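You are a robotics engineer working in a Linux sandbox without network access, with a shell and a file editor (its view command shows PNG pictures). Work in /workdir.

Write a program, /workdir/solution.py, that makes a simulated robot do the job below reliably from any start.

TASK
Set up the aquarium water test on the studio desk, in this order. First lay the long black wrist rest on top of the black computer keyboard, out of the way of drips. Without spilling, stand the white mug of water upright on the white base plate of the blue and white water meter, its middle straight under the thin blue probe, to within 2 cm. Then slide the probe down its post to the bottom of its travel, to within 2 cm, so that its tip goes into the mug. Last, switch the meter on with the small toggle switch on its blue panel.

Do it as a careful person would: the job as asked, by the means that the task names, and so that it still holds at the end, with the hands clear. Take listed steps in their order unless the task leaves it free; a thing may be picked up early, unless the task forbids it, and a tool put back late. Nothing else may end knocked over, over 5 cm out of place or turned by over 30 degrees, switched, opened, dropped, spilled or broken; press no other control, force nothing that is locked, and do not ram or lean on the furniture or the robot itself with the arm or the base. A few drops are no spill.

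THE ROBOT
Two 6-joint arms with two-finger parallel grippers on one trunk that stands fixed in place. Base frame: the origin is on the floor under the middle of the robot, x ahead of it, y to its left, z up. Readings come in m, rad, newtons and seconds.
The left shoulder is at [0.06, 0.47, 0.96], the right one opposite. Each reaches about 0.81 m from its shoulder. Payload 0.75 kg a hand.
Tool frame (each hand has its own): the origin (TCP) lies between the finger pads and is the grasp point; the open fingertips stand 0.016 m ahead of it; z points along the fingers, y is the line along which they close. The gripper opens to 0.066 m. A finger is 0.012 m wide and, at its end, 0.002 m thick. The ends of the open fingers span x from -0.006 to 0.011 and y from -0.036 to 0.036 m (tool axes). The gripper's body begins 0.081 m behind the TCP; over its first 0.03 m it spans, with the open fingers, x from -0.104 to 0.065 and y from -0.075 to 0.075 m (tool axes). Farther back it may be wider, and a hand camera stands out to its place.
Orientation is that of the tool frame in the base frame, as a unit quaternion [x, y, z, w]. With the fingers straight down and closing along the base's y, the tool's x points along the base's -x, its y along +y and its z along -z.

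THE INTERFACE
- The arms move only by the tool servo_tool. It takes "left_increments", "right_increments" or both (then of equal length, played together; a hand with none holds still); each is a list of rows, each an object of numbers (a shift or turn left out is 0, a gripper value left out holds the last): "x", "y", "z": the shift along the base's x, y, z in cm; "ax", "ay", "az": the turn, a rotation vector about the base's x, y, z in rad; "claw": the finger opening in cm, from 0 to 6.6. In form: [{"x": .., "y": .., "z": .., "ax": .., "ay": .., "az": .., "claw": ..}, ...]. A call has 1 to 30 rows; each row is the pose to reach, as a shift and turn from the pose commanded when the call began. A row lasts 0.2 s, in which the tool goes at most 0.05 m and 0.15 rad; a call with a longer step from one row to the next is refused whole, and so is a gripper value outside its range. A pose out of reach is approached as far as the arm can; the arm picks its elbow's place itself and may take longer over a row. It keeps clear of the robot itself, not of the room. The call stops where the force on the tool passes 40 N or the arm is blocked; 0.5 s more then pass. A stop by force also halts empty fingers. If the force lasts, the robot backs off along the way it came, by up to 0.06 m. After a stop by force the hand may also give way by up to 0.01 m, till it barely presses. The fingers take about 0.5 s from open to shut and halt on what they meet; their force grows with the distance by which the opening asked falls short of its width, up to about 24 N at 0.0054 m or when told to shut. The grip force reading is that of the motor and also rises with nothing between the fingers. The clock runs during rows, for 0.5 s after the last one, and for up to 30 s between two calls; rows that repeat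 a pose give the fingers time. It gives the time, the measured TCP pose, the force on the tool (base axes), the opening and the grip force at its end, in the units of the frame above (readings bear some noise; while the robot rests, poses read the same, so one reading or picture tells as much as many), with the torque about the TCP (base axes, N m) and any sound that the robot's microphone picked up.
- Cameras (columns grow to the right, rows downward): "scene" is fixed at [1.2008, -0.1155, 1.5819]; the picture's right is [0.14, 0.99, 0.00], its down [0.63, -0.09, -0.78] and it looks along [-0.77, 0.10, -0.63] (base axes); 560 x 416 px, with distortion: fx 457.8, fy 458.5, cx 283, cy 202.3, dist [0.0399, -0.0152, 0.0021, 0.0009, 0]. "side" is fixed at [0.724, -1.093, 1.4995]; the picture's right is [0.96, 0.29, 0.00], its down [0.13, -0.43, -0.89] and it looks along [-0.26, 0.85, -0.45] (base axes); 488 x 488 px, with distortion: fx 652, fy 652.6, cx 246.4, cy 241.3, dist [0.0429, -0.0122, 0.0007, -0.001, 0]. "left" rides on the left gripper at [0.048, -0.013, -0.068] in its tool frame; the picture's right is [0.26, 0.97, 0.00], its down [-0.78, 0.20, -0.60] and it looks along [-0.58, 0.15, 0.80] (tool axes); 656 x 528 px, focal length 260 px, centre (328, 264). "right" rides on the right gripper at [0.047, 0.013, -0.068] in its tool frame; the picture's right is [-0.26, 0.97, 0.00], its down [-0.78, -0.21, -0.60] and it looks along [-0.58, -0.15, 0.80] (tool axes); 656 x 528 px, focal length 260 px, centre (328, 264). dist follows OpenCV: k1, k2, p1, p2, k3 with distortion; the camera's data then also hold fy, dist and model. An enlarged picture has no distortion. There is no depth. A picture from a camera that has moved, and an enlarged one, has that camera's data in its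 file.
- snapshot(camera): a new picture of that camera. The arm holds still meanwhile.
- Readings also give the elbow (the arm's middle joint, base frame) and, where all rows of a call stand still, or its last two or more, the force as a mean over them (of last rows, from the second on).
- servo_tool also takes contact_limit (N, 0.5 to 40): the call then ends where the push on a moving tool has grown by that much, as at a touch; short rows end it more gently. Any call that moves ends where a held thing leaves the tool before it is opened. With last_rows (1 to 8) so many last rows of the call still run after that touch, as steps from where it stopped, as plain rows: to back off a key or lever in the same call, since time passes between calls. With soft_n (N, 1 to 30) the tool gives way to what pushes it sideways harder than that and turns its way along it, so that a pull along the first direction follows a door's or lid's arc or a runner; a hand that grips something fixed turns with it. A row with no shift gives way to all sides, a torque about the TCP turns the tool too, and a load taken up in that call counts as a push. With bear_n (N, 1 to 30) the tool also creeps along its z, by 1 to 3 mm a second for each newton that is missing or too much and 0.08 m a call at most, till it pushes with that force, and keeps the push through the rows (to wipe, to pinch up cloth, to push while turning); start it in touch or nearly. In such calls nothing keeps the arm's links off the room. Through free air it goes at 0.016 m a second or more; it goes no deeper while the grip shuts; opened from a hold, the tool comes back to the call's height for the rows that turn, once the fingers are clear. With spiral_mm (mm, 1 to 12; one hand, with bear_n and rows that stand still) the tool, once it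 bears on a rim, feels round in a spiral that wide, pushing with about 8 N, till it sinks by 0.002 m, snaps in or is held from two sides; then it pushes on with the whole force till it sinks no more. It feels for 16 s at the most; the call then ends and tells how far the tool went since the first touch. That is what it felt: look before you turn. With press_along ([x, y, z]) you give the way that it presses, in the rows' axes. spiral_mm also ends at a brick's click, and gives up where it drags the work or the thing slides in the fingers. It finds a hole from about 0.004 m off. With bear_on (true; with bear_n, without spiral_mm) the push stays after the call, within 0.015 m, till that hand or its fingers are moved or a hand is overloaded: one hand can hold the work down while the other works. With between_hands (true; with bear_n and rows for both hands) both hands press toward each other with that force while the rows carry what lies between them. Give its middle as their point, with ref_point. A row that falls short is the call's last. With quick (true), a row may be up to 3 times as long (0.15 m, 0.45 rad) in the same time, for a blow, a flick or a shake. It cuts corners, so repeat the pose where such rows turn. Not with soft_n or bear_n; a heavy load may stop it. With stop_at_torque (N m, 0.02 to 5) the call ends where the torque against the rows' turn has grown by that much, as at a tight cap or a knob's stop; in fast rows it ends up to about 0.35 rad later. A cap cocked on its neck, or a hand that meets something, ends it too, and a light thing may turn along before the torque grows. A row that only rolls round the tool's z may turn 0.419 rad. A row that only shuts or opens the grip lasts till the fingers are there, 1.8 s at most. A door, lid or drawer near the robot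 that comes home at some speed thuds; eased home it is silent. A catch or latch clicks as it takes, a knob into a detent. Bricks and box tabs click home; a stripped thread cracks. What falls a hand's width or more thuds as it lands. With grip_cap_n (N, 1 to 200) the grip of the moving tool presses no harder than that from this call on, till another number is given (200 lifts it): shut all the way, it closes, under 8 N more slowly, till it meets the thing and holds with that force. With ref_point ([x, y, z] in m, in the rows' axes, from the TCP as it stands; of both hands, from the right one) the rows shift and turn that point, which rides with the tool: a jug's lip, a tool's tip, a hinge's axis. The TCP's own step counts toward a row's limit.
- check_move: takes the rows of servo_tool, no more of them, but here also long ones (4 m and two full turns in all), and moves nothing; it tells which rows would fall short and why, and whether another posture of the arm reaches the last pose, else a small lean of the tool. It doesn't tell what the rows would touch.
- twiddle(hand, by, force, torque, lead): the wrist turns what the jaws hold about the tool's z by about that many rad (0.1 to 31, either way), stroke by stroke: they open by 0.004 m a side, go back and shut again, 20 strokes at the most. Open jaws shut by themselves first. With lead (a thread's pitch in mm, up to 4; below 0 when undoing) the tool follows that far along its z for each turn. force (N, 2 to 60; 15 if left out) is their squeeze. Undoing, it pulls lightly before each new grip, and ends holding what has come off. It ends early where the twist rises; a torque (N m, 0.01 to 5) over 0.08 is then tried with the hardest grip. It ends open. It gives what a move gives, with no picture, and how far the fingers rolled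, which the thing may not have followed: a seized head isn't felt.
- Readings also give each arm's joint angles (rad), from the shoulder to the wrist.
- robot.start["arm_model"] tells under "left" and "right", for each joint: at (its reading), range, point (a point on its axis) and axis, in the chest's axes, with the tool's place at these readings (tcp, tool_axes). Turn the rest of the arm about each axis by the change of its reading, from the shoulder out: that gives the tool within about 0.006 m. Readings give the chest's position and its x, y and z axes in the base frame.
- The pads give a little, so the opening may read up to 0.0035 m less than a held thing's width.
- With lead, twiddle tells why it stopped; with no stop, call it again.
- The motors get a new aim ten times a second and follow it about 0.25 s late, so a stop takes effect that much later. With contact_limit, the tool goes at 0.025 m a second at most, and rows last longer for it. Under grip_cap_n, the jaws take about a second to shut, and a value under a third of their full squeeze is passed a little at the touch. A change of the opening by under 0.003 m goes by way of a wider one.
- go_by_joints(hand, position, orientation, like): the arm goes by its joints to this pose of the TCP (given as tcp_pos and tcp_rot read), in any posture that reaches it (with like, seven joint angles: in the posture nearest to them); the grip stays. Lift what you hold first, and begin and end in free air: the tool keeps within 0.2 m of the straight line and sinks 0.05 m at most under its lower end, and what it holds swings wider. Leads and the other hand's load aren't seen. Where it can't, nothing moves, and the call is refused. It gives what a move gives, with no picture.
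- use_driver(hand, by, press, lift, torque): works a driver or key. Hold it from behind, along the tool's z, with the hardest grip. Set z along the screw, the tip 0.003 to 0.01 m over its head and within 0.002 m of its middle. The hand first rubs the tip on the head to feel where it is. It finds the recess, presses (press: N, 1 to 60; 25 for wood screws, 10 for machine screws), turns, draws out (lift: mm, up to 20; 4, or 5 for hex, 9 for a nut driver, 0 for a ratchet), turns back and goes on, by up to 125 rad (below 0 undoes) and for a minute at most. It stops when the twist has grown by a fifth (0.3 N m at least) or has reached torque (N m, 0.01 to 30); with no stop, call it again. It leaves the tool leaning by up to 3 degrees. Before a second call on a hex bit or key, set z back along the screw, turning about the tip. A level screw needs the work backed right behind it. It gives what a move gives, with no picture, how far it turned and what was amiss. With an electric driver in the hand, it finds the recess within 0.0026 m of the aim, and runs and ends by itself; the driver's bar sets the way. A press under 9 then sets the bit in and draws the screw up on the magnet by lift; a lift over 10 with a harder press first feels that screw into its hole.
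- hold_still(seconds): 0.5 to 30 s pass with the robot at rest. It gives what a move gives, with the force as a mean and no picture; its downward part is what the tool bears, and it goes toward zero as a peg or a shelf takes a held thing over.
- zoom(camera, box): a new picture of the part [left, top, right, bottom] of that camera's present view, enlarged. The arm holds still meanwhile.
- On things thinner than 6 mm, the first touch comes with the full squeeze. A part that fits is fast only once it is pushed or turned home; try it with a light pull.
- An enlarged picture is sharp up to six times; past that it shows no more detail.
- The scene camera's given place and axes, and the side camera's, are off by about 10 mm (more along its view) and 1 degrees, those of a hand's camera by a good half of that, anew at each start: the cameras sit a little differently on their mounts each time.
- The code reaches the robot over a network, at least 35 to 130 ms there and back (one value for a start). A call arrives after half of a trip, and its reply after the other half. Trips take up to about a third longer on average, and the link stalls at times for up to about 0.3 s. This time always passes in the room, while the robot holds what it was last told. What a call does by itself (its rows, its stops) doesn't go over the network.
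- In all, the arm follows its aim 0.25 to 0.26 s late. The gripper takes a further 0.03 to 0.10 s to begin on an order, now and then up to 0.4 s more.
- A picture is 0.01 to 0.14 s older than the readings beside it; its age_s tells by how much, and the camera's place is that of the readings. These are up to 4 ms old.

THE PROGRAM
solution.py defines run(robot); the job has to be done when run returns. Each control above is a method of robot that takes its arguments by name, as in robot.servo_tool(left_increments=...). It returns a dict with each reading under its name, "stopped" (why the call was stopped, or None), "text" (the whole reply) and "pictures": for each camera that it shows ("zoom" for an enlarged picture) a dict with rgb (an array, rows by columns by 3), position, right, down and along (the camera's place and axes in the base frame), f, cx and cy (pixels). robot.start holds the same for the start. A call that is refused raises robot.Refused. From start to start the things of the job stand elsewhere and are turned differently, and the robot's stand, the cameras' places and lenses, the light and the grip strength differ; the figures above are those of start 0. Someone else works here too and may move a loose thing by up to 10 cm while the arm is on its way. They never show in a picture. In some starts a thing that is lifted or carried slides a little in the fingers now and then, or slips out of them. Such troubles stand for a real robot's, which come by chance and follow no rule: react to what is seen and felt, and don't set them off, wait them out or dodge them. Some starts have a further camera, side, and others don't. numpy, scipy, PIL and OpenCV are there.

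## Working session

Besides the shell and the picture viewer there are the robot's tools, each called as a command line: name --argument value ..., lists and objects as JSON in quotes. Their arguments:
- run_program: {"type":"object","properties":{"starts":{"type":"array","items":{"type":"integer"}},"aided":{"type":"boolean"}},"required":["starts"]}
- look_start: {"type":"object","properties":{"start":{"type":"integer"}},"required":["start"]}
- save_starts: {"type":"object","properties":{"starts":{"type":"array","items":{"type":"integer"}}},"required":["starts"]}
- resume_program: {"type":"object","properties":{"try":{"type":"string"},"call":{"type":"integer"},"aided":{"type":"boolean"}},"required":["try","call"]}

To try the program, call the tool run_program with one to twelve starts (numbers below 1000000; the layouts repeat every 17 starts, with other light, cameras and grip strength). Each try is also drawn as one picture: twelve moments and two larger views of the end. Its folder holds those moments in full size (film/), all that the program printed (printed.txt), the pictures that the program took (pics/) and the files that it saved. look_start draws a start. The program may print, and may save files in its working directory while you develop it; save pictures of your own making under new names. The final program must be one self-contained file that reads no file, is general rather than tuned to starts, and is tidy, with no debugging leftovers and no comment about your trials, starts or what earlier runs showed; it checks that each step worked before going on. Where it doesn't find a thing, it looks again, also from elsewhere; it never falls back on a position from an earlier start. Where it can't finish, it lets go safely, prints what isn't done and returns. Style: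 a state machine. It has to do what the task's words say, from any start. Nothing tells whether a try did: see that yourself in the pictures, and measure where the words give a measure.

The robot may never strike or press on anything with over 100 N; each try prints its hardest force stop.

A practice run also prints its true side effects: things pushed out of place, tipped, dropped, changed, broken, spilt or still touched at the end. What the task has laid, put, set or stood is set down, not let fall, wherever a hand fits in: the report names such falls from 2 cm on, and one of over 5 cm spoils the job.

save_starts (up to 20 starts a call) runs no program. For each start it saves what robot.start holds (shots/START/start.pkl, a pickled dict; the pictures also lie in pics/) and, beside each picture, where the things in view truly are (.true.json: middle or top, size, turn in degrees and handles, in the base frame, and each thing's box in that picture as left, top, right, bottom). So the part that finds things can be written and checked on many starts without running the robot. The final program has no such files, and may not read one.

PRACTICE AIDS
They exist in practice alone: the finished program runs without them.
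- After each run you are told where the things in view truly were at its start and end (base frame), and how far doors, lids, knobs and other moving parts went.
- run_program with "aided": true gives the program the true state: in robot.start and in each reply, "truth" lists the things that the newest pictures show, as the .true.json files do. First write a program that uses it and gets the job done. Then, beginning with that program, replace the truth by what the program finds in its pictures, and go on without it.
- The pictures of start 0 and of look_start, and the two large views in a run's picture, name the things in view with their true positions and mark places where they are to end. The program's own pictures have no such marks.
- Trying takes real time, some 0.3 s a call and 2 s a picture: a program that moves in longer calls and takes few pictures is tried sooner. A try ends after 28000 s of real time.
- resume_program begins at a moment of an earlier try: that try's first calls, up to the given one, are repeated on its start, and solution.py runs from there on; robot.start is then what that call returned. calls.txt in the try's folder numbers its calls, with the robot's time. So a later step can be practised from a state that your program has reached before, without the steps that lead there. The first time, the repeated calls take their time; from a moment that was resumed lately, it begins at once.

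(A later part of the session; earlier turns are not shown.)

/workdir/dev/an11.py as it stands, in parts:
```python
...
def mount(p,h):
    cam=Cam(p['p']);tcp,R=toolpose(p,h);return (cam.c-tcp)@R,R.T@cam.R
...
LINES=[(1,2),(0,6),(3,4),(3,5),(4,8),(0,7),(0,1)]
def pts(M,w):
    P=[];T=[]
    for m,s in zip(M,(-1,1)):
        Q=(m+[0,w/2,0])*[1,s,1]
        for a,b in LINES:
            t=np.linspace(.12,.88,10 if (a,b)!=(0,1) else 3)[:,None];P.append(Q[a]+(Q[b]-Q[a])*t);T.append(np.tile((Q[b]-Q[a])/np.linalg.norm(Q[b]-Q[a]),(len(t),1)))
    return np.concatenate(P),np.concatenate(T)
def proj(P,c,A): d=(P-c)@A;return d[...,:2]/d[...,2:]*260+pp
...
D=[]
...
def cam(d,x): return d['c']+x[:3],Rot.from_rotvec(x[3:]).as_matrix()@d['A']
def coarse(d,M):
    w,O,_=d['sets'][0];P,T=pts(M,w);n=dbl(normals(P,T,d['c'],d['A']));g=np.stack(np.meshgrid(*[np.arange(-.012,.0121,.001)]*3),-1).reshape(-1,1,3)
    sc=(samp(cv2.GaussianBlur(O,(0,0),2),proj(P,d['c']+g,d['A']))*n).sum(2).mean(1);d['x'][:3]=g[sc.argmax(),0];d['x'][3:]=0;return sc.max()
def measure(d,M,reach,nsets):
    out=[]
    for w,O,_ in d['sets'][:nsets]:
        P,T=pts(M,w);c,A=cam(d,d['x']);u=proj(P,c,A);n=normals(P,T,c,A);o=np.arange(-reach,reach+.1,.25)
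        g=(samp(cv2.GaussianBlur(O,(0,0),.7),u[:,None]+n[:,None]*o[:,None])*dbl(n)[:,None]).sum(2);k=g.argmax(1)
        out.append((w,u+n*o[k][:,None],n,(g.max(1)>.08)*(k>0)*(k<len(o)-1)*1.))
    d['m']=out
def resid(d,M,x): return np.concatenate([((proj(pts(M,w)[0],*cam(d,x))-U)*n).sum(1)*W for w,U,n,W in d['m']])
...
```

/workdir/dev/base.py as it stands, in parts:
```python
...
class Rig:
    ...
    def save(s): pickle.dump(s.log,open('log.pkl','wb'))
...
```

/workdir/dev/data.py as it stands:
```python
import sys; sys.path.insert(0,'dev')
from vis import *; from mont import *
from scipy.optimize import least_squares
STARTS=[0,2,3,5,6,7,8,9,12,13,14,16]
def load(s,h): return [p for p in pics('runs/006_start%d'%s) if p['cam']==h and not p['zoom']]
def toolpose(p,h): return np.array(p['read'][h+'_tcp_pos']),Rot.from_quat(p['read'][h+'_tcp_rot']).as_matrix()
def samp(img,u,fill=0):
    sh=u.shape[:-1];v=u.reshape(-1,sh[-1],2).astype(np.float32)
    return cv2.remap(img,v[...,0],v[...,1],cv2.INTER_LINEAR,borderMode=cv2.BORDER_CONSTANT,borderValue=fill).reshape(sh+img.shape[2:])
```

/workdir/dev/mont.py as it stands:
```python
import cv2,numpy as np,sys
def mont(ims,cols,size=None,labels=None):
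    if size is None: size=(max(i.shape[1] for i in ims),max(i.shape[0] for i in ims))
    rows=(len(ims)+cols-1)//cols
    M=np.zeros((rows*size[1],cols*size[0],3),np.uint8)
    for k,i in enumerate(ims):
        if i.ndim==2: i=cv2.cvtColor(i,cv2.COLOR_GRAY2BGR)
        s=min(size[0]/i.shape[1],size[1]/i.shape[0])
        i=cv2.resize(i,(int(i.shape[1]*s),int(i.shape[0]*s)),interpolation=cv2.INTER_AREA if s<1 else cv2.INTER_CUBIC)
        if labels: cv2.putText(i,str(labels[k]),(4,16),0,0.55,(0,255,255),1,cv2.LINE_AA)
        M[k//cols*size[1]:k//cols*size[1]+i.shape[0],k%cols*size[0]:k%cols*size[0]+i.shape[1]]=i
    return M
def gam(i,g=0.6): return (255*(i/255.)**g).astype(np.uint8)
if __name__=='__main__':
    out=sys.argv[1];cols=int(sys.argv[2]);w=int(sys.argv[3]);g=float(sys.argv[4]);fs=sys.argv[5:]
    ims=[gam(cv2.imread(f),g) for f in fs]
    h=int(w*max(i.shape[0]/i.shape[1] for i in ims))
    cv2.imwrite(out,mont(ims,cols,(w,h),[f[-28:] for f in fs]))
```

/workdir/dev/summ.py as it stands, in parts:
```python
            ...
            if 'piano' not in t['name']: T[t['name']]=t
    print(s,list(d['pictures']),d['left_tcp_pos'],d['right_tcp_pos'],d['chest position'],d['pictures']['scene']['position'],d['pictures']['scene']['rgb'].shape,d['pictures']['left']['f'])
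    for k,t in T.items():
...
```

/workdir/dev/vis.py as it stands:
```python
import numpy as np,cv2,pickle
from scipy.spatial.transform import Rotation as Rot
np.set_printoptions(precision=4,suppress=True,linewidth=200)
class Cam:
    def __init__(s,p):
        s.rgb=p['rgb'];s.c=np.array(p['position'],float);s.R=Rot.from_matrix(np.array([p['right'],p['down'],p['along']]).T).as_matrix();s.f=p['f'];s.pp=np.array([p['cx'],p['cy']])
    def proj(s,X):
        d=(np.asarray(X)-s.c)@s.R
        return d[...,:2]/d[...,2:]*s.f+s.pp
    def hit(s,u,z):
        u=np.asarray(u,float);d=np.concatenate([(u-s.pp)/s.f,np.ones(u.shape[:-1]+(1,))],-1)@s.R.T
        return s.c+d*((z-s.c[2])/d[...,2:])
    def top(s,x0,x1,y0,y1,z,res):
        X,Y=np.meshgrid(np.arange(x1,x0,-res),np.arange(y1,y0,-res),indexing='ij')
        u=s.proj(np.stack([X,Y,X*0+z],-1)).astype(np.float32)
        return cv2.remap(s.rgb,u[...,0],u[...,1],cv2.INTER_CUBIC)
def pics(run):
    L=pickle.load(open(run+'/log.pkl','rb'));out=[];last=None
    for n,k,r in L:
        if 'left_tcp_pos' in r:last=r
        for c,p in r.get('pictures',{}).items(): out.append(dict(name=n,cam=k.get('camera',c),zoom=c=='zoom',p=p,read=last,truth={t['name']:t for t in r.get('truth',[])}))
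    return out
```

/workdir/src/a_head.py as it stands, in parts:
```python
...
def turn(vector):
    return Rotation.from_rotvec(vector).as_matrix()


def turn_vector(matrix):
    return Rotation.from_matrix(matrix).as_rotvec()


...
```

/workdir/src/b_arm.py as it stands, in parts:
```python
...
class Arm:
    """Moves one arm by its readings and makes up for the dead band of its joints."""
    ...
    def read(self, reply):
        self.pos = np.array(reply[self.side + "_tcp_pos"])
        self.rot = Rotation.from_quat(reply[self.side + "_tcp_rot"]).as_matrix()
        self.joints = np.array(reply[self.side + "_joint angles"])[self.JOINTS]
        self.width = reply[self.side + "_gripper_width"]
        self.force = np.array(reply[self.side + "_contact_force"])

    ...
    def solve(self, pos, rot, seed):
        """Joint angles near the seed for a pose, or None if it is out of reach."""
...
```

View /workdir/dev/m1.png

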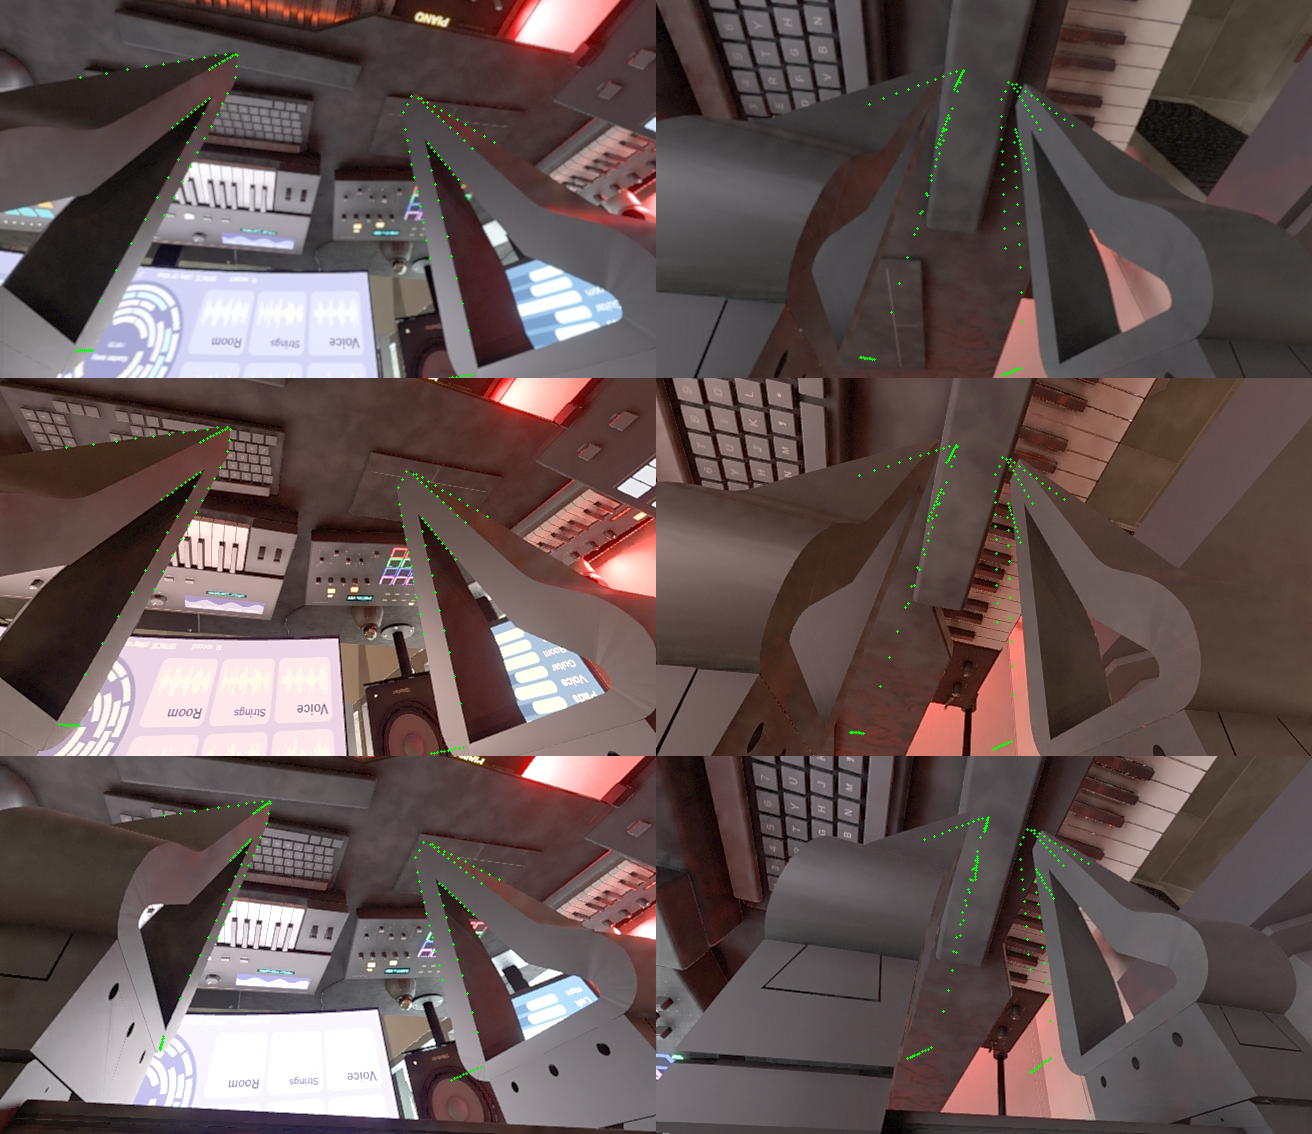

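```bash
cd /workdir; cat > dev/an12.py <<'E'
import an11
from an11 import *
m=np.array([[8,0,16],[-2,0,16],[-17,5,-45],[3,1.5,-3],[-9,5,-52],[14,4,-40],[21,4,-34],[22,17,-35],[10,5,-52]])*1e-3
M=np.array([m,m]);an11.LINES[:]=[(1,2),(0,6),(3,4),(3,5),(0,7),(0,1)]
def fitone(d,M,nsets,rs):
    for reach in rs:
        measure(d,M,reach,nsets);d['x']=least_squares(lambda x:np.r_[resid(d,M,x),x[:3]/.004,x[3:]/.008],d['x'],loss='cauchy',f_scale=reach/4,x_scale=1e-3).x
def bundle(D,M,fixtip):
    M0=M.copy();k=27;mk=lambda v:np.array([v[:27].reshape(9,3)]*2)
    sg=np.full((9,3),.01);sg[[2,4,5,6,7,8],2]=1e-4
    if fixtip: sg[[0,1],2]=1e-5;sg[[0,1],1]=1e-4
    def f(v):
        m=mk(v);return np.concatenate([np.r_[resid(d,m,v[k+6*i:k+6*i+6]),v[k+6*i:k+6*i+3]/.004*.4,v[k+6*i+3:k+6*i+6]/.008*.4] for i,d in enumerate(D)]+[(v[:k]-M0.ravel()[:k])/sg.ravel()])
    v=np.r_[M.ravel()[:k],np.concatenate([d['x'] for d in D])]
    for it in range(6):
        r=f(v);J=np.zeros((len(r),len(v)))
        for j in range(k): e=v.copy();e[j]+=1e-6;J[:,j]=(f(e)-r)/1e-6
        ends=np.cumsum([0]+[len(resid(d,mk(v),d['x']))+6 for d in D])
        for j in range(6):
            e=v.copy();e[k+j::6]+=1e-6;col=(f(e)-r)/1e-6
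            for i in range(len(D)): J[ends[i]:ends[i+1],k+6*i+j]=col[ends[i]:ends[i+1]]
        w=1/(1+(r/1.)**2);w[-27:]=1
        for e in ends[1:]: w[e-6:e]=1
        v=v-np.linalg.solve(J.T@(J*w[:,None]),J.T@(r*w))
    for i,d in enumerate(D): d['x']=v[k+6*i:k+6*i+6]
    return mk(v)
for it in range(3):
    for d in D: d['sc']=coarse(d,M);fitone(d,M,1,(8,5,3))
    M=bundle(D,M,True)
print(M[0]*1e3)
for rs in((12,8,5),(6,4),(3,2)):
    for d in D: fitone(d,M,2,rs)
    M=bundle(D,M,False);print(M[0]*1e3)
for d in D:
    r=resid(d,M,d['x']);print(d['h'],d['s'],round(d['sc'],2),(d['x'][:3]*1e3).round(1),np.degrees(d['x'][3:]).round(1),(r!=0).sum(),np.median(np.abs(r[r!=0])).round(2))
print(np.mean([d['x'] for d in D],0)*1e3,np.std([d['x'] for d in D],0)*1e3)
np.save('dev/M.npy',M);pickle.dump({(d['h'],d['s']):d['x'] for d in D},open('dev/mounts.pkl','wb'))
ims=[]
for d in (D[2],D[5],D[14]):
    for w,O,rgb in d['sets']:
        im=gam(rgb[...,::-1],.6).copy()
        for u in proj(pts(M,w)[0],*cam(d,d['x'])): cv2.circle(im,tuple(u.round().astype(int)),1,(0,255,0),-1)
        ims.append(im[150:])
cv2.imwrite('dev/m1.png',mont(ims,2))
E
time python3 dev/an12.py | tail -66
```

```text
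  [ -9.9835   0.     -49.6436]
  [ 12.6768   0.     -38.7654]
  [ 19.9309   0.     -32.7769]
  [ 21.1658  13.     -33.6471]
  [ 19.8014   0.     -50.0372]]]
[[  8.2627  -0.1754  16.0018]
 [ -2.183    0.1325  15.9983]
 [-22.8735   5.486  -44.999 ]
 [  1.6955   1.786   -2.063 ]
 [-15.7415   6.2915 -51.9991]
 [  9.3518   5.3248 -39.9994]
 [ 17.2327   5.2973 -34.0032]
 [ 18.5297  22.8774 -34.9977]
 [ 10.       5.     -52.    ]]
[[  8.1328  -0.2172  18.1606]
 [ -1.8825  -0.1059  16.4804]
 [-24.1544   6.0603 -45.0011]
 [  1.9302   1.6223  -0.8921]
 [-16.9538   6.856  -52.0022]
 [  9.266    5.9738 -39.9965]
 [ 17.4301   5.5364 -34.0002]
 [ 18.3715  25.0241 -34.9999]
 [ 10.       5.     -52.    ]]
[[  8.0035  -0.2342  18.4776]
 [ -1.9928  -0.0808  16.5386]
 [-24.2555   6.0717 -45.001 ]
 [  1.8308   1.6407  -0.7521]
 [-17.0502   6.8785 -52.0031]
 [  9.1324   6.0513 -39.9951]
 [ 17.3655   5.5533 -34.0014]
 [ 18.2854  25.0382 -35.0006]
 [ 10.       5.     -52.    ]]
[[  7.8759  -0.2045  18.3131]
 [ -2.0785  -0.0643  16.114 ]
 [-24.1259   6.0268 -45.0011]
 [  1.6865   1.7164  -0.9708]
 [-16.8809   6.8109 -52.003 ]
 [  9.0182   6.0015 -39.995 ]
 [ 17.2673   5.4869 -34.001 ]
 [ 18.1651  24.8467 -35.0011]
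 [ 10.       5.     -52.    ]]
left 0 0.33 [ 3.3 -0.2  1.1] [-0.5 -0.1  0.1] 201 0.35
left 2 0.3 [3.  2.  0.4] [-0.6  0.3 -0.1] 199 0.3
left 3 0.22 [  6.3 -11.3 -15.4] [-0.9  0.1 -0.7] 195 0.26
left 5 0.27 [-5.5 -1.3 -3.1] [-0.1  0.   0.6] 205 0.25
left 6 0.29 [ 4.5  3.6 -5.9] [ 0.2  0.5 -0.1] 207 0.26
left 7 0.23 [-3.4  0.3 14.7] [ 0.2 -0.6 -0.2] 198 0.28
left 8 0.28 [ 1.  -5.7 -7.7] [-0.2  0.1 -0.7] 189 0.27
left 9 0.3 [ 1.9 -7.  -7.2] [-0.4  0.3 -0.6] 190 0.24
left 12 0.28 [-3.3 -2.7  5.9] [-0.   0.4 -0.2] 200 0.27
left 13 0.27 [-5.8  3.7  4.6] [-0.6 -0.1  0.2] 202 0.27
left 14 0.33 [ 3.2 -0.2 -1.9] [-0.3 -0.3  0. ] 200 0.26
left 16 0.27 [ 5.3  0.1 -1.8] [-0.6 -0.2  0.2] 203 0.27
right 0 0.3 [-6.3 -4.5  8.2] [-0.5 -0.4  0.2] 205 0.27
right 2 0.33 [-3.5  4.3 -5.9] [-0.6 -0.1  0.1] 199 0.35
right 3 0.3 [-5.2 -0.2  2.1] [-0.4  0.3  0.3] 201 0.34
right 5 0.32 [ 3.5 -3.3  0.6] [-0.3 -0.4  0.1] 200 0.3
right 6 0.29 [-8.6 -5.5 10. ] [-0.4  0.3  0.4] 199 0.26
right 7 0.31 [-0.3 -2.6  3.2] [0.3 0.9 0.2] 203 0.27
right 8 0.33 [ 4.7  1.8 -3.3] [-0.7 -0.6 -0.6] 190 0.44
right 9 0.32 [ 5.7  7.  -1.4] [-0.2 -0.  -0. ] 201 0.42
right 12 0.31 [ 2.3 -1.   1.3] [-0.5 -0.  -0.1] 200 0.35
right 13 0.33 [0.3 4.8 0.1] [-0.3 -0.2 -0.2] 199 0.32
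right 14 0.26 [-4.2 -0.6  4.3] [-0.5 -0.2  1.3] 198 0.29
right 16 0.35 [ 1.7  8.4 -0.9] [0.1 0.1 0. ] 195 0.34
[ 0.0162 -0.4215  0.0767 -5.5188  0.0155  0.2538] [4.3531 4.4686 6.1999 5.2889 6.0226 7.4288]
real	0m20.665s
user	0m23.868s
sys	0m1.104s
```

View /workdir/dev/m1.png

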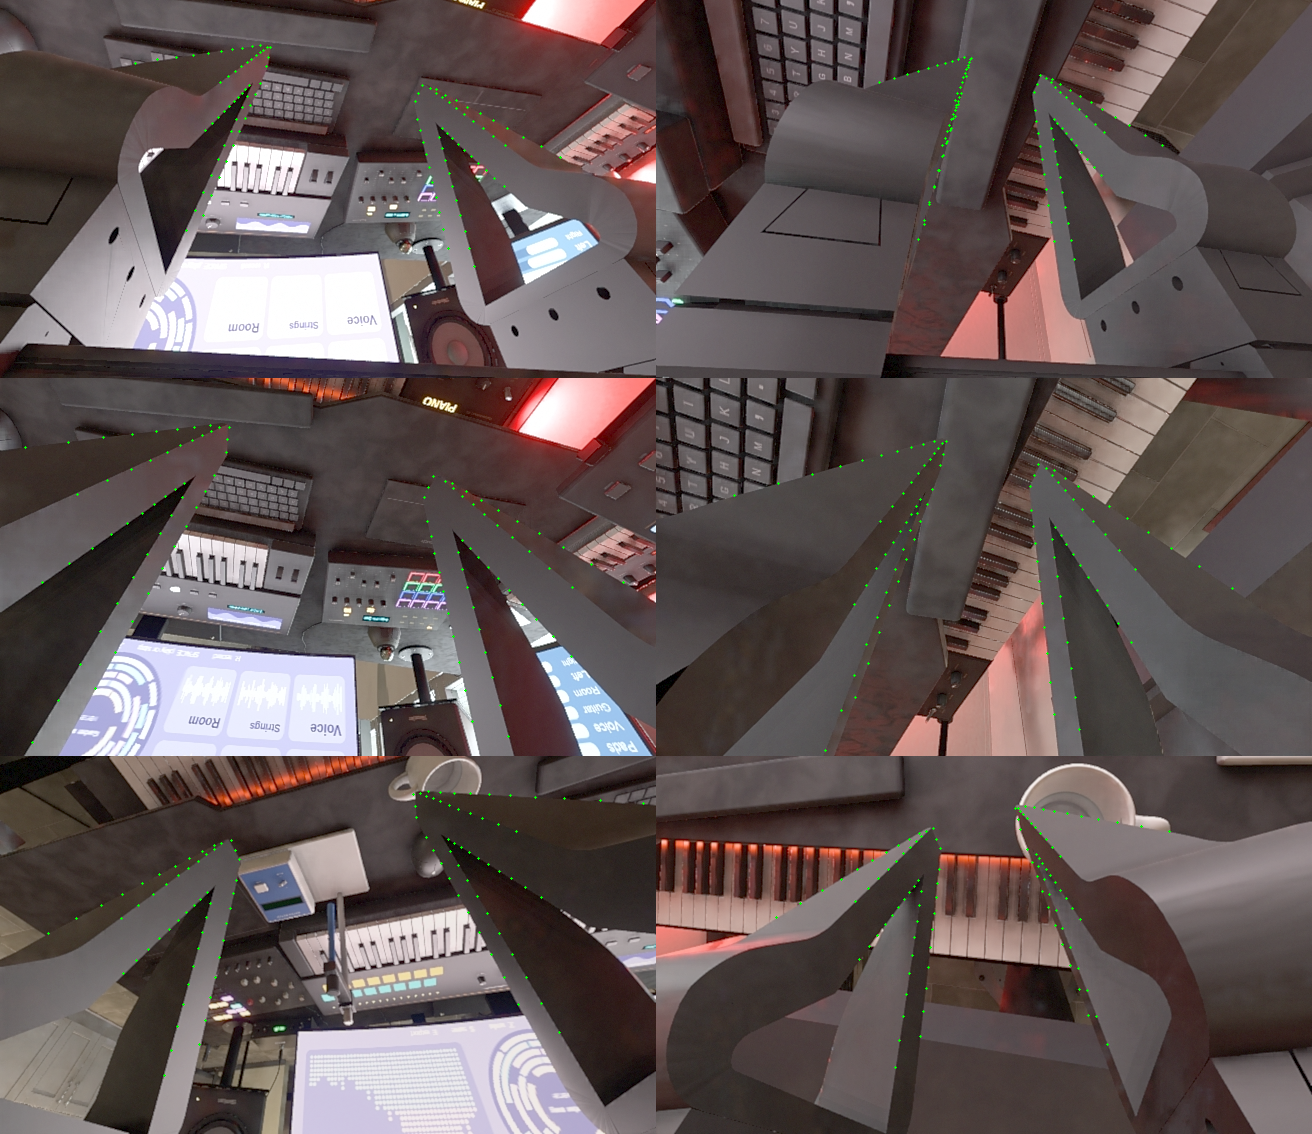

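```bash
cd /workdir; cat > dev/an13.py <<'E'
from data import *
ims=[]
for s in [0,3,6,7,9,12,13,14]:
    P=load(s,'left')
    for i in (1,3):
        cam=Cam(P[i]['p']);t=cam.top(.25,.75,-.05,.75,.803,.002);t=t.astype(np.float32);t=np.clip(t/np.median(t[50:170])*90,0,255).astype(np.uint8)
        ims.append(t[...,::-1].copy())
cv2.imwrite('dev/m1.png',mont(ims,4))
E
python3 dev/an13.py
```

```text
(no output)
```

View /workdir/dev/m1.png

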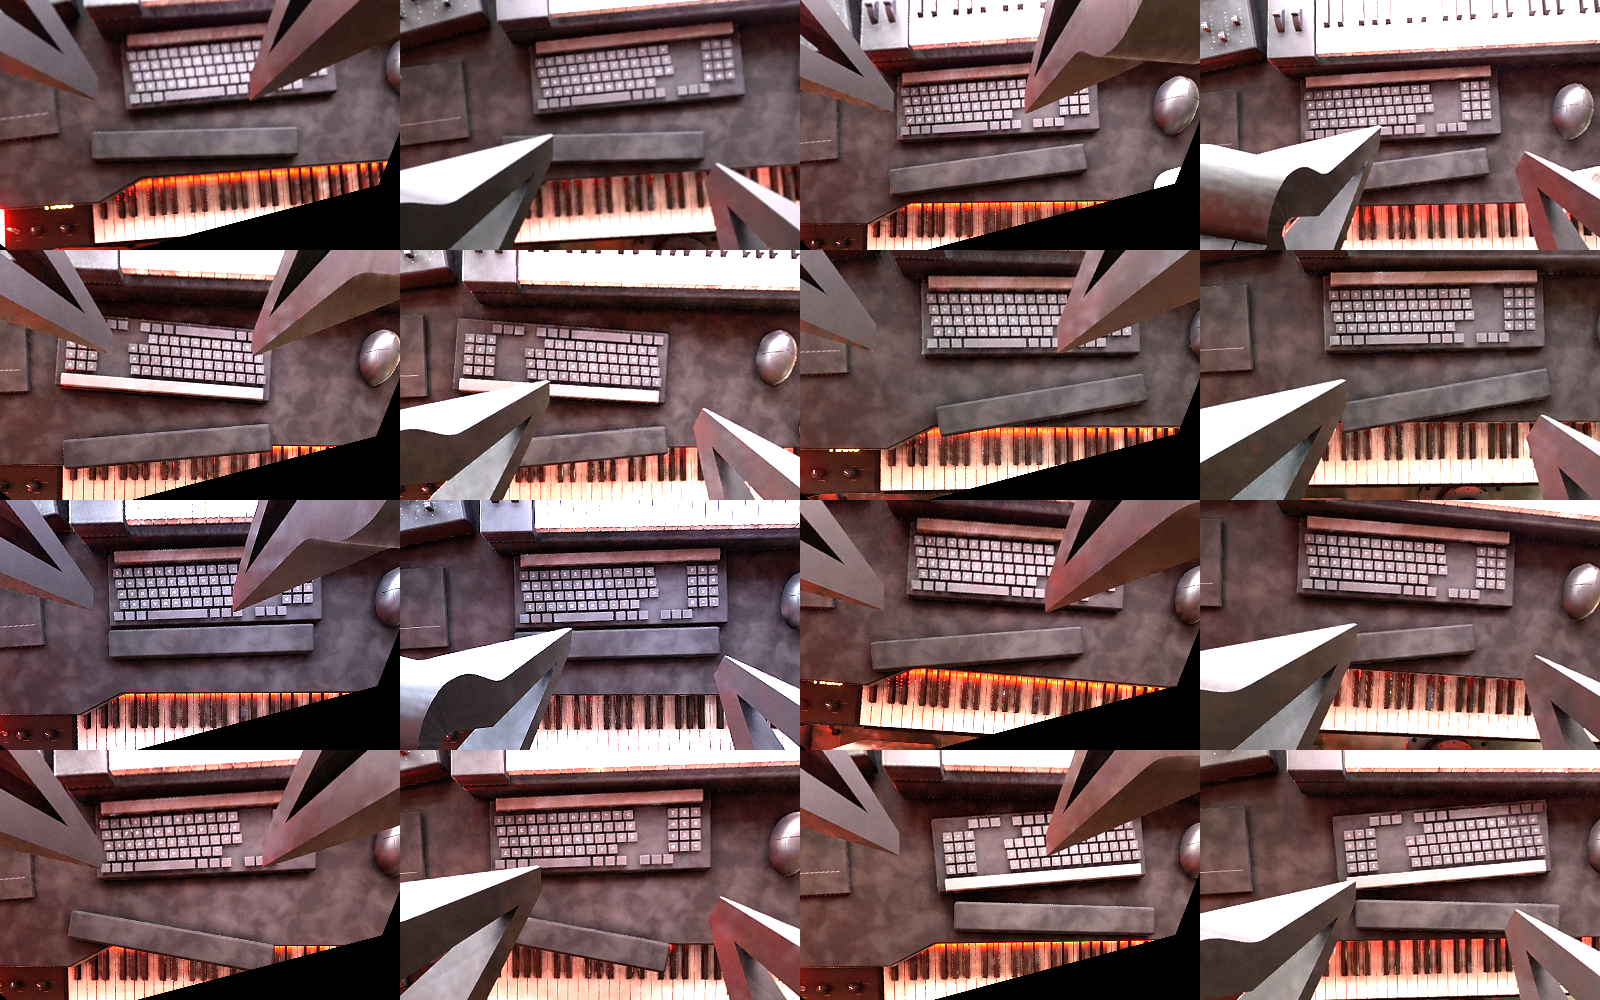

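```bash
cd /workdir; cat > dev/an14.py <<'E'
from data import *
ims=[]
for s in [0,3,6,7,9,12,13,14]:
    P=load(s,'left')
    t=P[6]['p']['rgb'][:480,170:520].astype(np.float32);t=np.clip(t/np.median(t[:200,150:220])*100,0,255).astype(np.uint8)
    ims.append(t[...,::-1].copy())
cv2.imwrite('dev/m1.png',mont(ims,4,(420,576)))
E
python3 dev/an14.py
```

```text
(no output)
```

View /workdir/dev/m1.png

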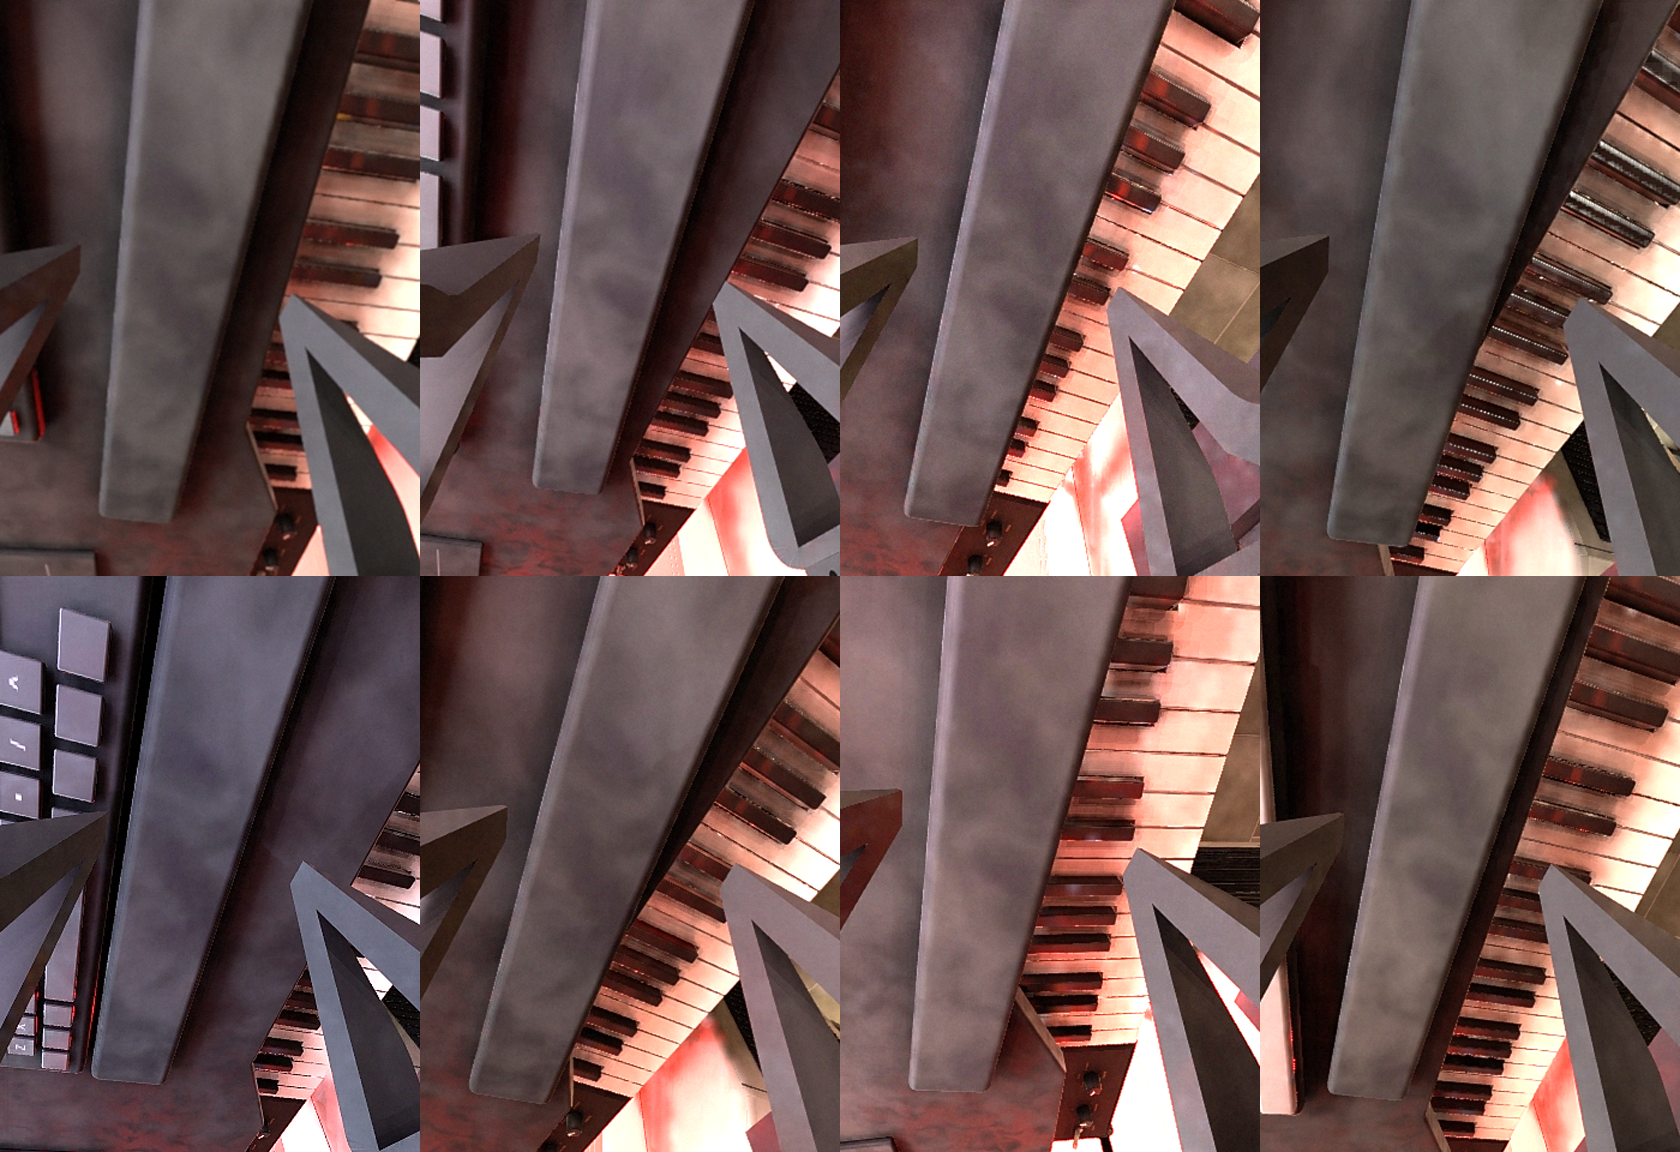

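```bash
cd /workdir; cat > src/c_view.py <<'E'


# ---------------------------------------------------------------- pictures

def sample(image, pixels):
    """The image's values at pixels of any shape; zero outside it."""
    grid = np.clip(pixels, -9, 9999).astype(np.float32).reshape(-1, pixels.shape[-2], 2)
    return cv2.remap(image, grid, None, cv2.INTER_LINEAR).reshape(pixels.shape[:-1] + image.shape[2:])


def blurred(image, sigma):
    return cv2.GaussianBlur(image, (0, 0), sigma)


def edge_field(grey, soft):
    """Edge strength below 1 in each pixel, as a vector at twice the gradient's angle."""
    down, right = np.gradient(grey)
    size = np.hypot(down, right) + 1e-6
    return np.dstack([right ** 2 - down ** 2, 2 * right * down]) / (size * (size + soft))[..., None]


def doubled(normals):
    return np.stack([normals[..., 0] ** 2 - normals[..., 1] ** 2, 2 * normals[..., 0] * normals[..., 1]], -1)


def peaks(profiles, offsets):
    """Where each row of profiles is highest, and how high; the height is zero at a row's end."""
    rows, best = np.arange(len(profiles)), profiles.argmax(1)
    inner = np.clip(best, 1, len(offsets) - 2)
    before, top, after = (profiles[rows, inner + k] for k in (-1, 0, 1))
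    between = np.clip((before - after) / np.minimum(2 * (before - 2 * top + after), -1e-9), -1, 1)
    return offsets[inner] + between * (offsets[1] - offsets[0]), top * (best == inner)


class Lens:
    """A pinhole camera at a place."""

    def __init__(self, place, axes, focal, centre):
        self.place, self.axes, self.focal, self.centre = place, axes, focal, centre

    def project(self, points):
        local = (points - self.place) @ self.axes
        return local[..., :2] / np.maximum(local[..., 2:], 1e-3) * self.focal + self.centre

    def normals(self, points, tangents):
        """In the picture, the directions to the left of lines through these points."""
        along = self.project(points + 1e-4 * tangents) - self.project(points)
        return along[..., ::-1] * [1, -1] / (np.linalg.norm(along, axis=-1, keepdims=True) + 1e-12)

    def moved(self, pivot, rot, shift=0.0):
        return Lens(pivot + rot @ (self.place - pivot) + shift, rot @ self.axes, self.focal, self.centre)


class View:
    """A hand camera's picture, with the hand's pose as it was read."""

    def __init__(self, rgb, lens, hand):
        self.lens, self.hand = lens, hand
        colour = blurred(rgb.astype(np.float32), 0.7) + 10
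        self.grey = np.log(colour.mean(2))
        self.blue = np.log(colour[..., 2] / colour[..., 0])
        self.clear = np.zeros(self.grey.shape, np.float32)
        self.clear[3:-3, 3:-3] = 1

    def tilted(self, tilt):
        return self.lens.moved(self.hand, turn(tilt))

    def hide(self, pixels):
        hull = cv2.convexHull(np.clip(pixels, -5000, 5000).astype(np.int32))
        cv2.fillConvexPoly(self.clear, hull, 0)
        cv2.polylines(self.clear, [hull], True, 0, 7)


class Eye:
    """A hand's camera; it learns how it sits on its mount from where it sees the open fingers."""

    CORNERS = 1e-3 * np.array([[7.9, -0.2, 18.3], [-2.1, -0.1, 16.1], [-24.1, 6.0, -45.0], [1.7, 1.7, -1.0],
                               [-16.9, 6.8, -52.0], [9.0, 6.0, -40.0], [17.3, 5.5, -34.0], [18.2, 24.8, -35.0]])
    EDGES = [(1, 2), (0, 6), (3, 4), (3, 5), (0, 7)]
    BULK = 1e-3 * np.array([[23, 5, -35], [23, 40, -35], [-40, 10, -90], [0, 10, -75], [0, 70, -60]])
    OPEN = 0.066

    def __init__(self, arm):
        self.arm = arm
        picture = arm.robot.start["pictures"][arm.side]
        axes = turn(turn_vector(np.array([picture["right"], picture["down"], picture["along"]]).T))
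        self.given = Lens((picture["position"] - arm.pos) @ arm.rot, arm.rot.T @ axes,
                          picture["f"], np.array([picture["cx"], picture["cy"]]))
        self.mount, self.fields = self.given, []
        self.view(picture)

    def look(self):
        return self.view(self.arm.robot.snapshot(camera=self.arm.side)["pictures"][self.arm.side])

    def view(self, picture):
        arm = self.arm
        view = View(picture["rgb"], None, arm.pos)
        if arm.width > self.OPEN - 0.001 and len(self.fields) < 5:
            self.fields.append(edge_field(view.grey, 0.1))
            self.calibrate(np.mean(self.fields, 0))
        view.lens = self.mount.moved(np.zeros(3), arm.rot, arm.pos)
        for finger in self.fingers(np.r_[self.CORNERS, self.BULK], arm.width):
            view.hide(self.mount.project(finger))
        return view

    @staticmethod
    def fingers(points, width):
        return [(points + Y * width / 2) * [1, side, 1] for side in (-1, 1)]

    def calibrate(self, field):
        ends = np.array([[finger[a], finger[b]] for finger in self.fingers(self.CORNERS, self.OPEN)
                         for a, b in self.EDGES])
        points = np.concatenate([np.linspace(a, b, 14)[2:-2] for a, b in ends])
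        tangents = np.repeat(ends[:, 1] - ends[:, 0], 10, 0)

        def lens(error):
            return self.given.moved(self.given.place, turn(error[3:]), error[:3])

        error = np.zeros(6)
        for step, count, blur in ((0.002, 12, 3.5), (0.0008, 4, 1.5)):
            shifts = error[:3] + step * (np.indices([2 * count + 1] * 3).reshape(3, -1, 1).T - count)[0][:, None]
            seen = sample(blurred(field, blur), self.given.project(points - shifts))
            match = (seen * doubled(lens(error).normals(points, tangents))).sum((1, 2))
            error[:3] = shifts[match.argmax(), 0]
        field = blurred(field, 0.7)
        for reach in (7, 4, 3):
            pixels, normals = lens(error).project(points), lens(error).normals(points, tangents)
            offsets = np.arange(-reach, reach + 0.1, 0.5)
            seen = sample(field, pixels[:, None] + normals[:, None] * offsets[:, None])
            found, strength = peaks((seen * doubled(normals)[:, None]).sum(2), offsets)

            def misses(error):
                off = ((lens(error).project(points) - pixels) * normals).sum(1) - found
                return np.r_[off * (strength > 0.08), error[:3] / 0.02, error[3:] / 0.015]

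            error = least_squares(misses, error, loss="cauchy", f_scale=reach / 4, x_scale=1e-3).x
        self.mount = lens(error)
E
cat > dev/sim.py <<'E'
import sys; sys.path.insert(0,'dev')
import glob,pickle,time
from mont import *
exec(''.join(open(f).read() for f in sorted(glob.glob('src/*.py'))))
np.set_printoptions(precision=4,suppress=True,linewidth=200)
STARTS=[0,2,3,5,6,7,8,9,12,13,14,16]
class FakeRobot: pass
def views(run,h):
    """all views of a hand in a logged run: (view, truth, rgb, arm pose)"""
    L=pickle.load(open(run+'/log.pkl','rb'));r=FakeRobot();r.start=L[0][2];arm=Arm(r,h);eye=Eye(arm);out=[];T={}
    for i,(n,k,rep) in enumerate(L):
        if h+'_tcp_pos' in rep: arm.read(rep)
        for t in rep.get('truth',[]): T[t['name']]=t
        if h in rep.get('pictures',{}):
            if i==0: eye.fields=[]
            v=eye.view(rep['pictures'][h]);v.rgb=rep['pictures'][h]['rgb'];v.truth=dict(T);v.rot=arm.rot;v.width=arm.width;v.mount=eye.mount;v.given=eye.given;v.call=i;out.append(v)
    return out
def cached(s,h,run='006'):
    return views('runs/%s_start%d'%(run,s),h)
def shown(v,g=.6):
    im=gam(v.rgb[...,::-1],g).copy();im[v.clear<.5]=im[v.clear<.5]*.6+np.array([60,0,0]);return im
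E
cat > dev/an15.py <<'E'
from sim import *
M=pickle.load(open('dev/mounts.pkl','rb'));ims=[]
for h in('left','right'):
  for s in STARTS:
    t=time.time();V=cached(s,h)
    tip=np.array([[.003,0,.016]])
    ref=V[0].given.moved(V[0].given.place,turn(M[h,s][3:]),M[h,s][:3])
    print(h,s,round(time.time()-t,1),[str(((v.mount.place-ref.place)*1e3).round(1)) for v in (V[0],V[1],V[2],V[-1])],(V[-1].mount.project(tip)-ref.project(tip)).round(1))
    if s in(3,7) : ims+=[shown(V[i]) for i in (1,4,8)]
cv2.imwrite('dev/m1.png',mont(ims,4,(440,354)))
E
python3 dev/an15.py
```

```text
left 0 0.8 ['[-0.3  0.   0.3]', '[-0.3  0.2  0. ]', '[-0.4  0.2 -0. ]', '[-0.3  0.2 -0.2]'] [[-1.2 -0.4]]
left 2 0.7 ['[-0.2 -0.5  0.6]', '[-0.3 -0.6  0.6]', '[-0.2 -0.7  0.6]', '[-0.1 -0.5  0.3]'] [[0.9 0. ]]
left 3 0.6 ['[ 0.1 -0.4  0.2]', '[ 0.2 -0.1  0.1]', '[ 0.3 -0.1  0.1]', '[ 0.3 -0.1 -0.1]'] [[0.  0.7]]
left 5 0.6 ['[ 0.1  0.1 -0.4]', '[ 0.1  0.1 -0.5]', '[ 0.1  0.1 -0.5]', '[ 0.1  0.1 -0.6]'] [[-0.9 -0.1]]
left 6 0.6 ['[-0.  -0.4  0.2]', '[-0.1 -0.6  0.1]', '[-0.1 -0.6  0.1]', '[-0.1 -0.5  0. ]'] [[ 0.4 -0.1]]
left 7 0.6 ['[-0.7  0.  -0.1]', '[-0.8  0.1 -0.2]', '[-0.8  0.1 -0.2]', '[-0.7  0.1 -0.3]'] [[-0.8 -1.5]]
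left 8 0.6 ['[ 0.2 -0.1  0.8]', '[ 0.1 -0.1  0.6]', '[ 0.  -0.1  0.5]', '[-0.  -0.2  0.3]'] [[-0.   0.5]]
left 9 0.5 ['[ 0.7 -0.1  0.7]', '[ 0.6 -0.2  0.6]', '[ 0.5 -0.1  0.4]', '[ 0.5 -0.1  0.4]'] [[0.2 1.3]]
left 12 0.5 ['[-0.2  0.2 -0.3]', '[-0.2  0.3 -0.5]', '[-0.2  0.3 -0.5]', '[-0.2  0.3 -0.6]'] [[-0.9 -1.3]]
left 13 0.6 ['[ 0.   0.6 -0.1]', '[-0.1  0.5 -0.3]', '[-0.1  0.4 -0.3]', '[-0.1  0.3 -0.4]'] [[-1.6 -0.6]]
left 14 0.6 ['[-0.3  0.   0.4]', '[-0.4  0.2  0.2]', '[-0.4 -0.   0.3]', '[-0.3  0.   0.1]'] [[-0.2  0.4]]
left 16 0.5 ['[-0.1 -0.3  0.1]', '[-0.1 -0.2  0. ]', '[-0.1 -0.3  0. ]', '[-0.1 -0.2 -0.1]'] [[0.3 0.9]]
right 0 0.5 ['[-2.  -1.1 -0.2]', '[-1.9 -1.3 -0.4]', '[-1.8 -1.3 -0.4]', '[-1.8 -1.4 -0.4]'] [[ 1.7 -5.8]]
right 2 0.5 ['[ 1.8 -0.5  1.4]', '[ 1.9 -0.6  0.8]', '[ 1.9 -0.6  0.7]', '[ 1.9 -0.6  0.6]'] [[3.6 4.8]]
right 3 0.6 ['[2.1 1.8 1.2]', '[2.2 1.7 0.9]', '[2.3 1.8 0.9]', '[2.3 1.7 0.7]'] [[-3.6  7.5]]
right 5 0.5 ['[ 2.  -1.5  0.8]', '[ 2.1 -1.7  0.3]', '[ 2.1 -1.7  0.3]', '[ 2.1 -1.8  0.1]'] [[5.5 5.2]]
right 6 0.5 ['[-1.   3.  -0.1]', '[-1.   2.8 -0.2]', '[-1.   2.8 -0.3]', '[-1.   2.8 -0.3]'] [[-9.2 -0.9]]
right 7 0.5 ['[-1.   2.2  0.1]', '[-0.9  2.1 -0. ]', '[-0.9  1.9 -0.1]', '[-0.9  1.9 -0.1]'] [[-5.9 -1.4]]
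right 8 0.6 ['[-0.2 -1.6  0.8]', '[ 0.1 -1.9  0.1]', '[ 0.1 -1.9  0. ]', '[ 0.1 -2.  -0.1]'] [[ 5.9 -0. ]]
right 9 0.5 ['[ 0.7 -1.9  0.7]', '[ 1.1 -2.3  0.3]', '[ 1.1 -2.1  0.2]', '[ 1.1 -2.1  0.1]'] [[6.2 0.8]]
right 12 0.6 ['[1.8 1.7 1.8]', '[2.  1.4 1.3]', '[2.  1.4 1. ]', '[2.  1.4 1. ]'] [[-2.1  7.3]]
right 13 0.7 ['[-1.2 -2.7  0.8]', '[-1.  -2.8  0.3]', '[-1.  -2.8  0.2]', '[-1.  -2.9  0.1]'] [[ 6. -5.]]
right 14 0.5 ['[-1.5 -2.6  0.4]', '[-1.4 -2.7  0.1]', '[-1.3 -2.7  0. ]', '[-1.3 -2.8 -0. ]'] [[ 7.2 -5.4]]
right 16 0.5 ['[-0.7 -2.5  0.6]', '[-0.7 -2.5 -0.1]', '[-0.6 -2.6 -0.2]', '[-0.6 -2.7 -0.3]'] [[ 6.4 -2.3]]
```

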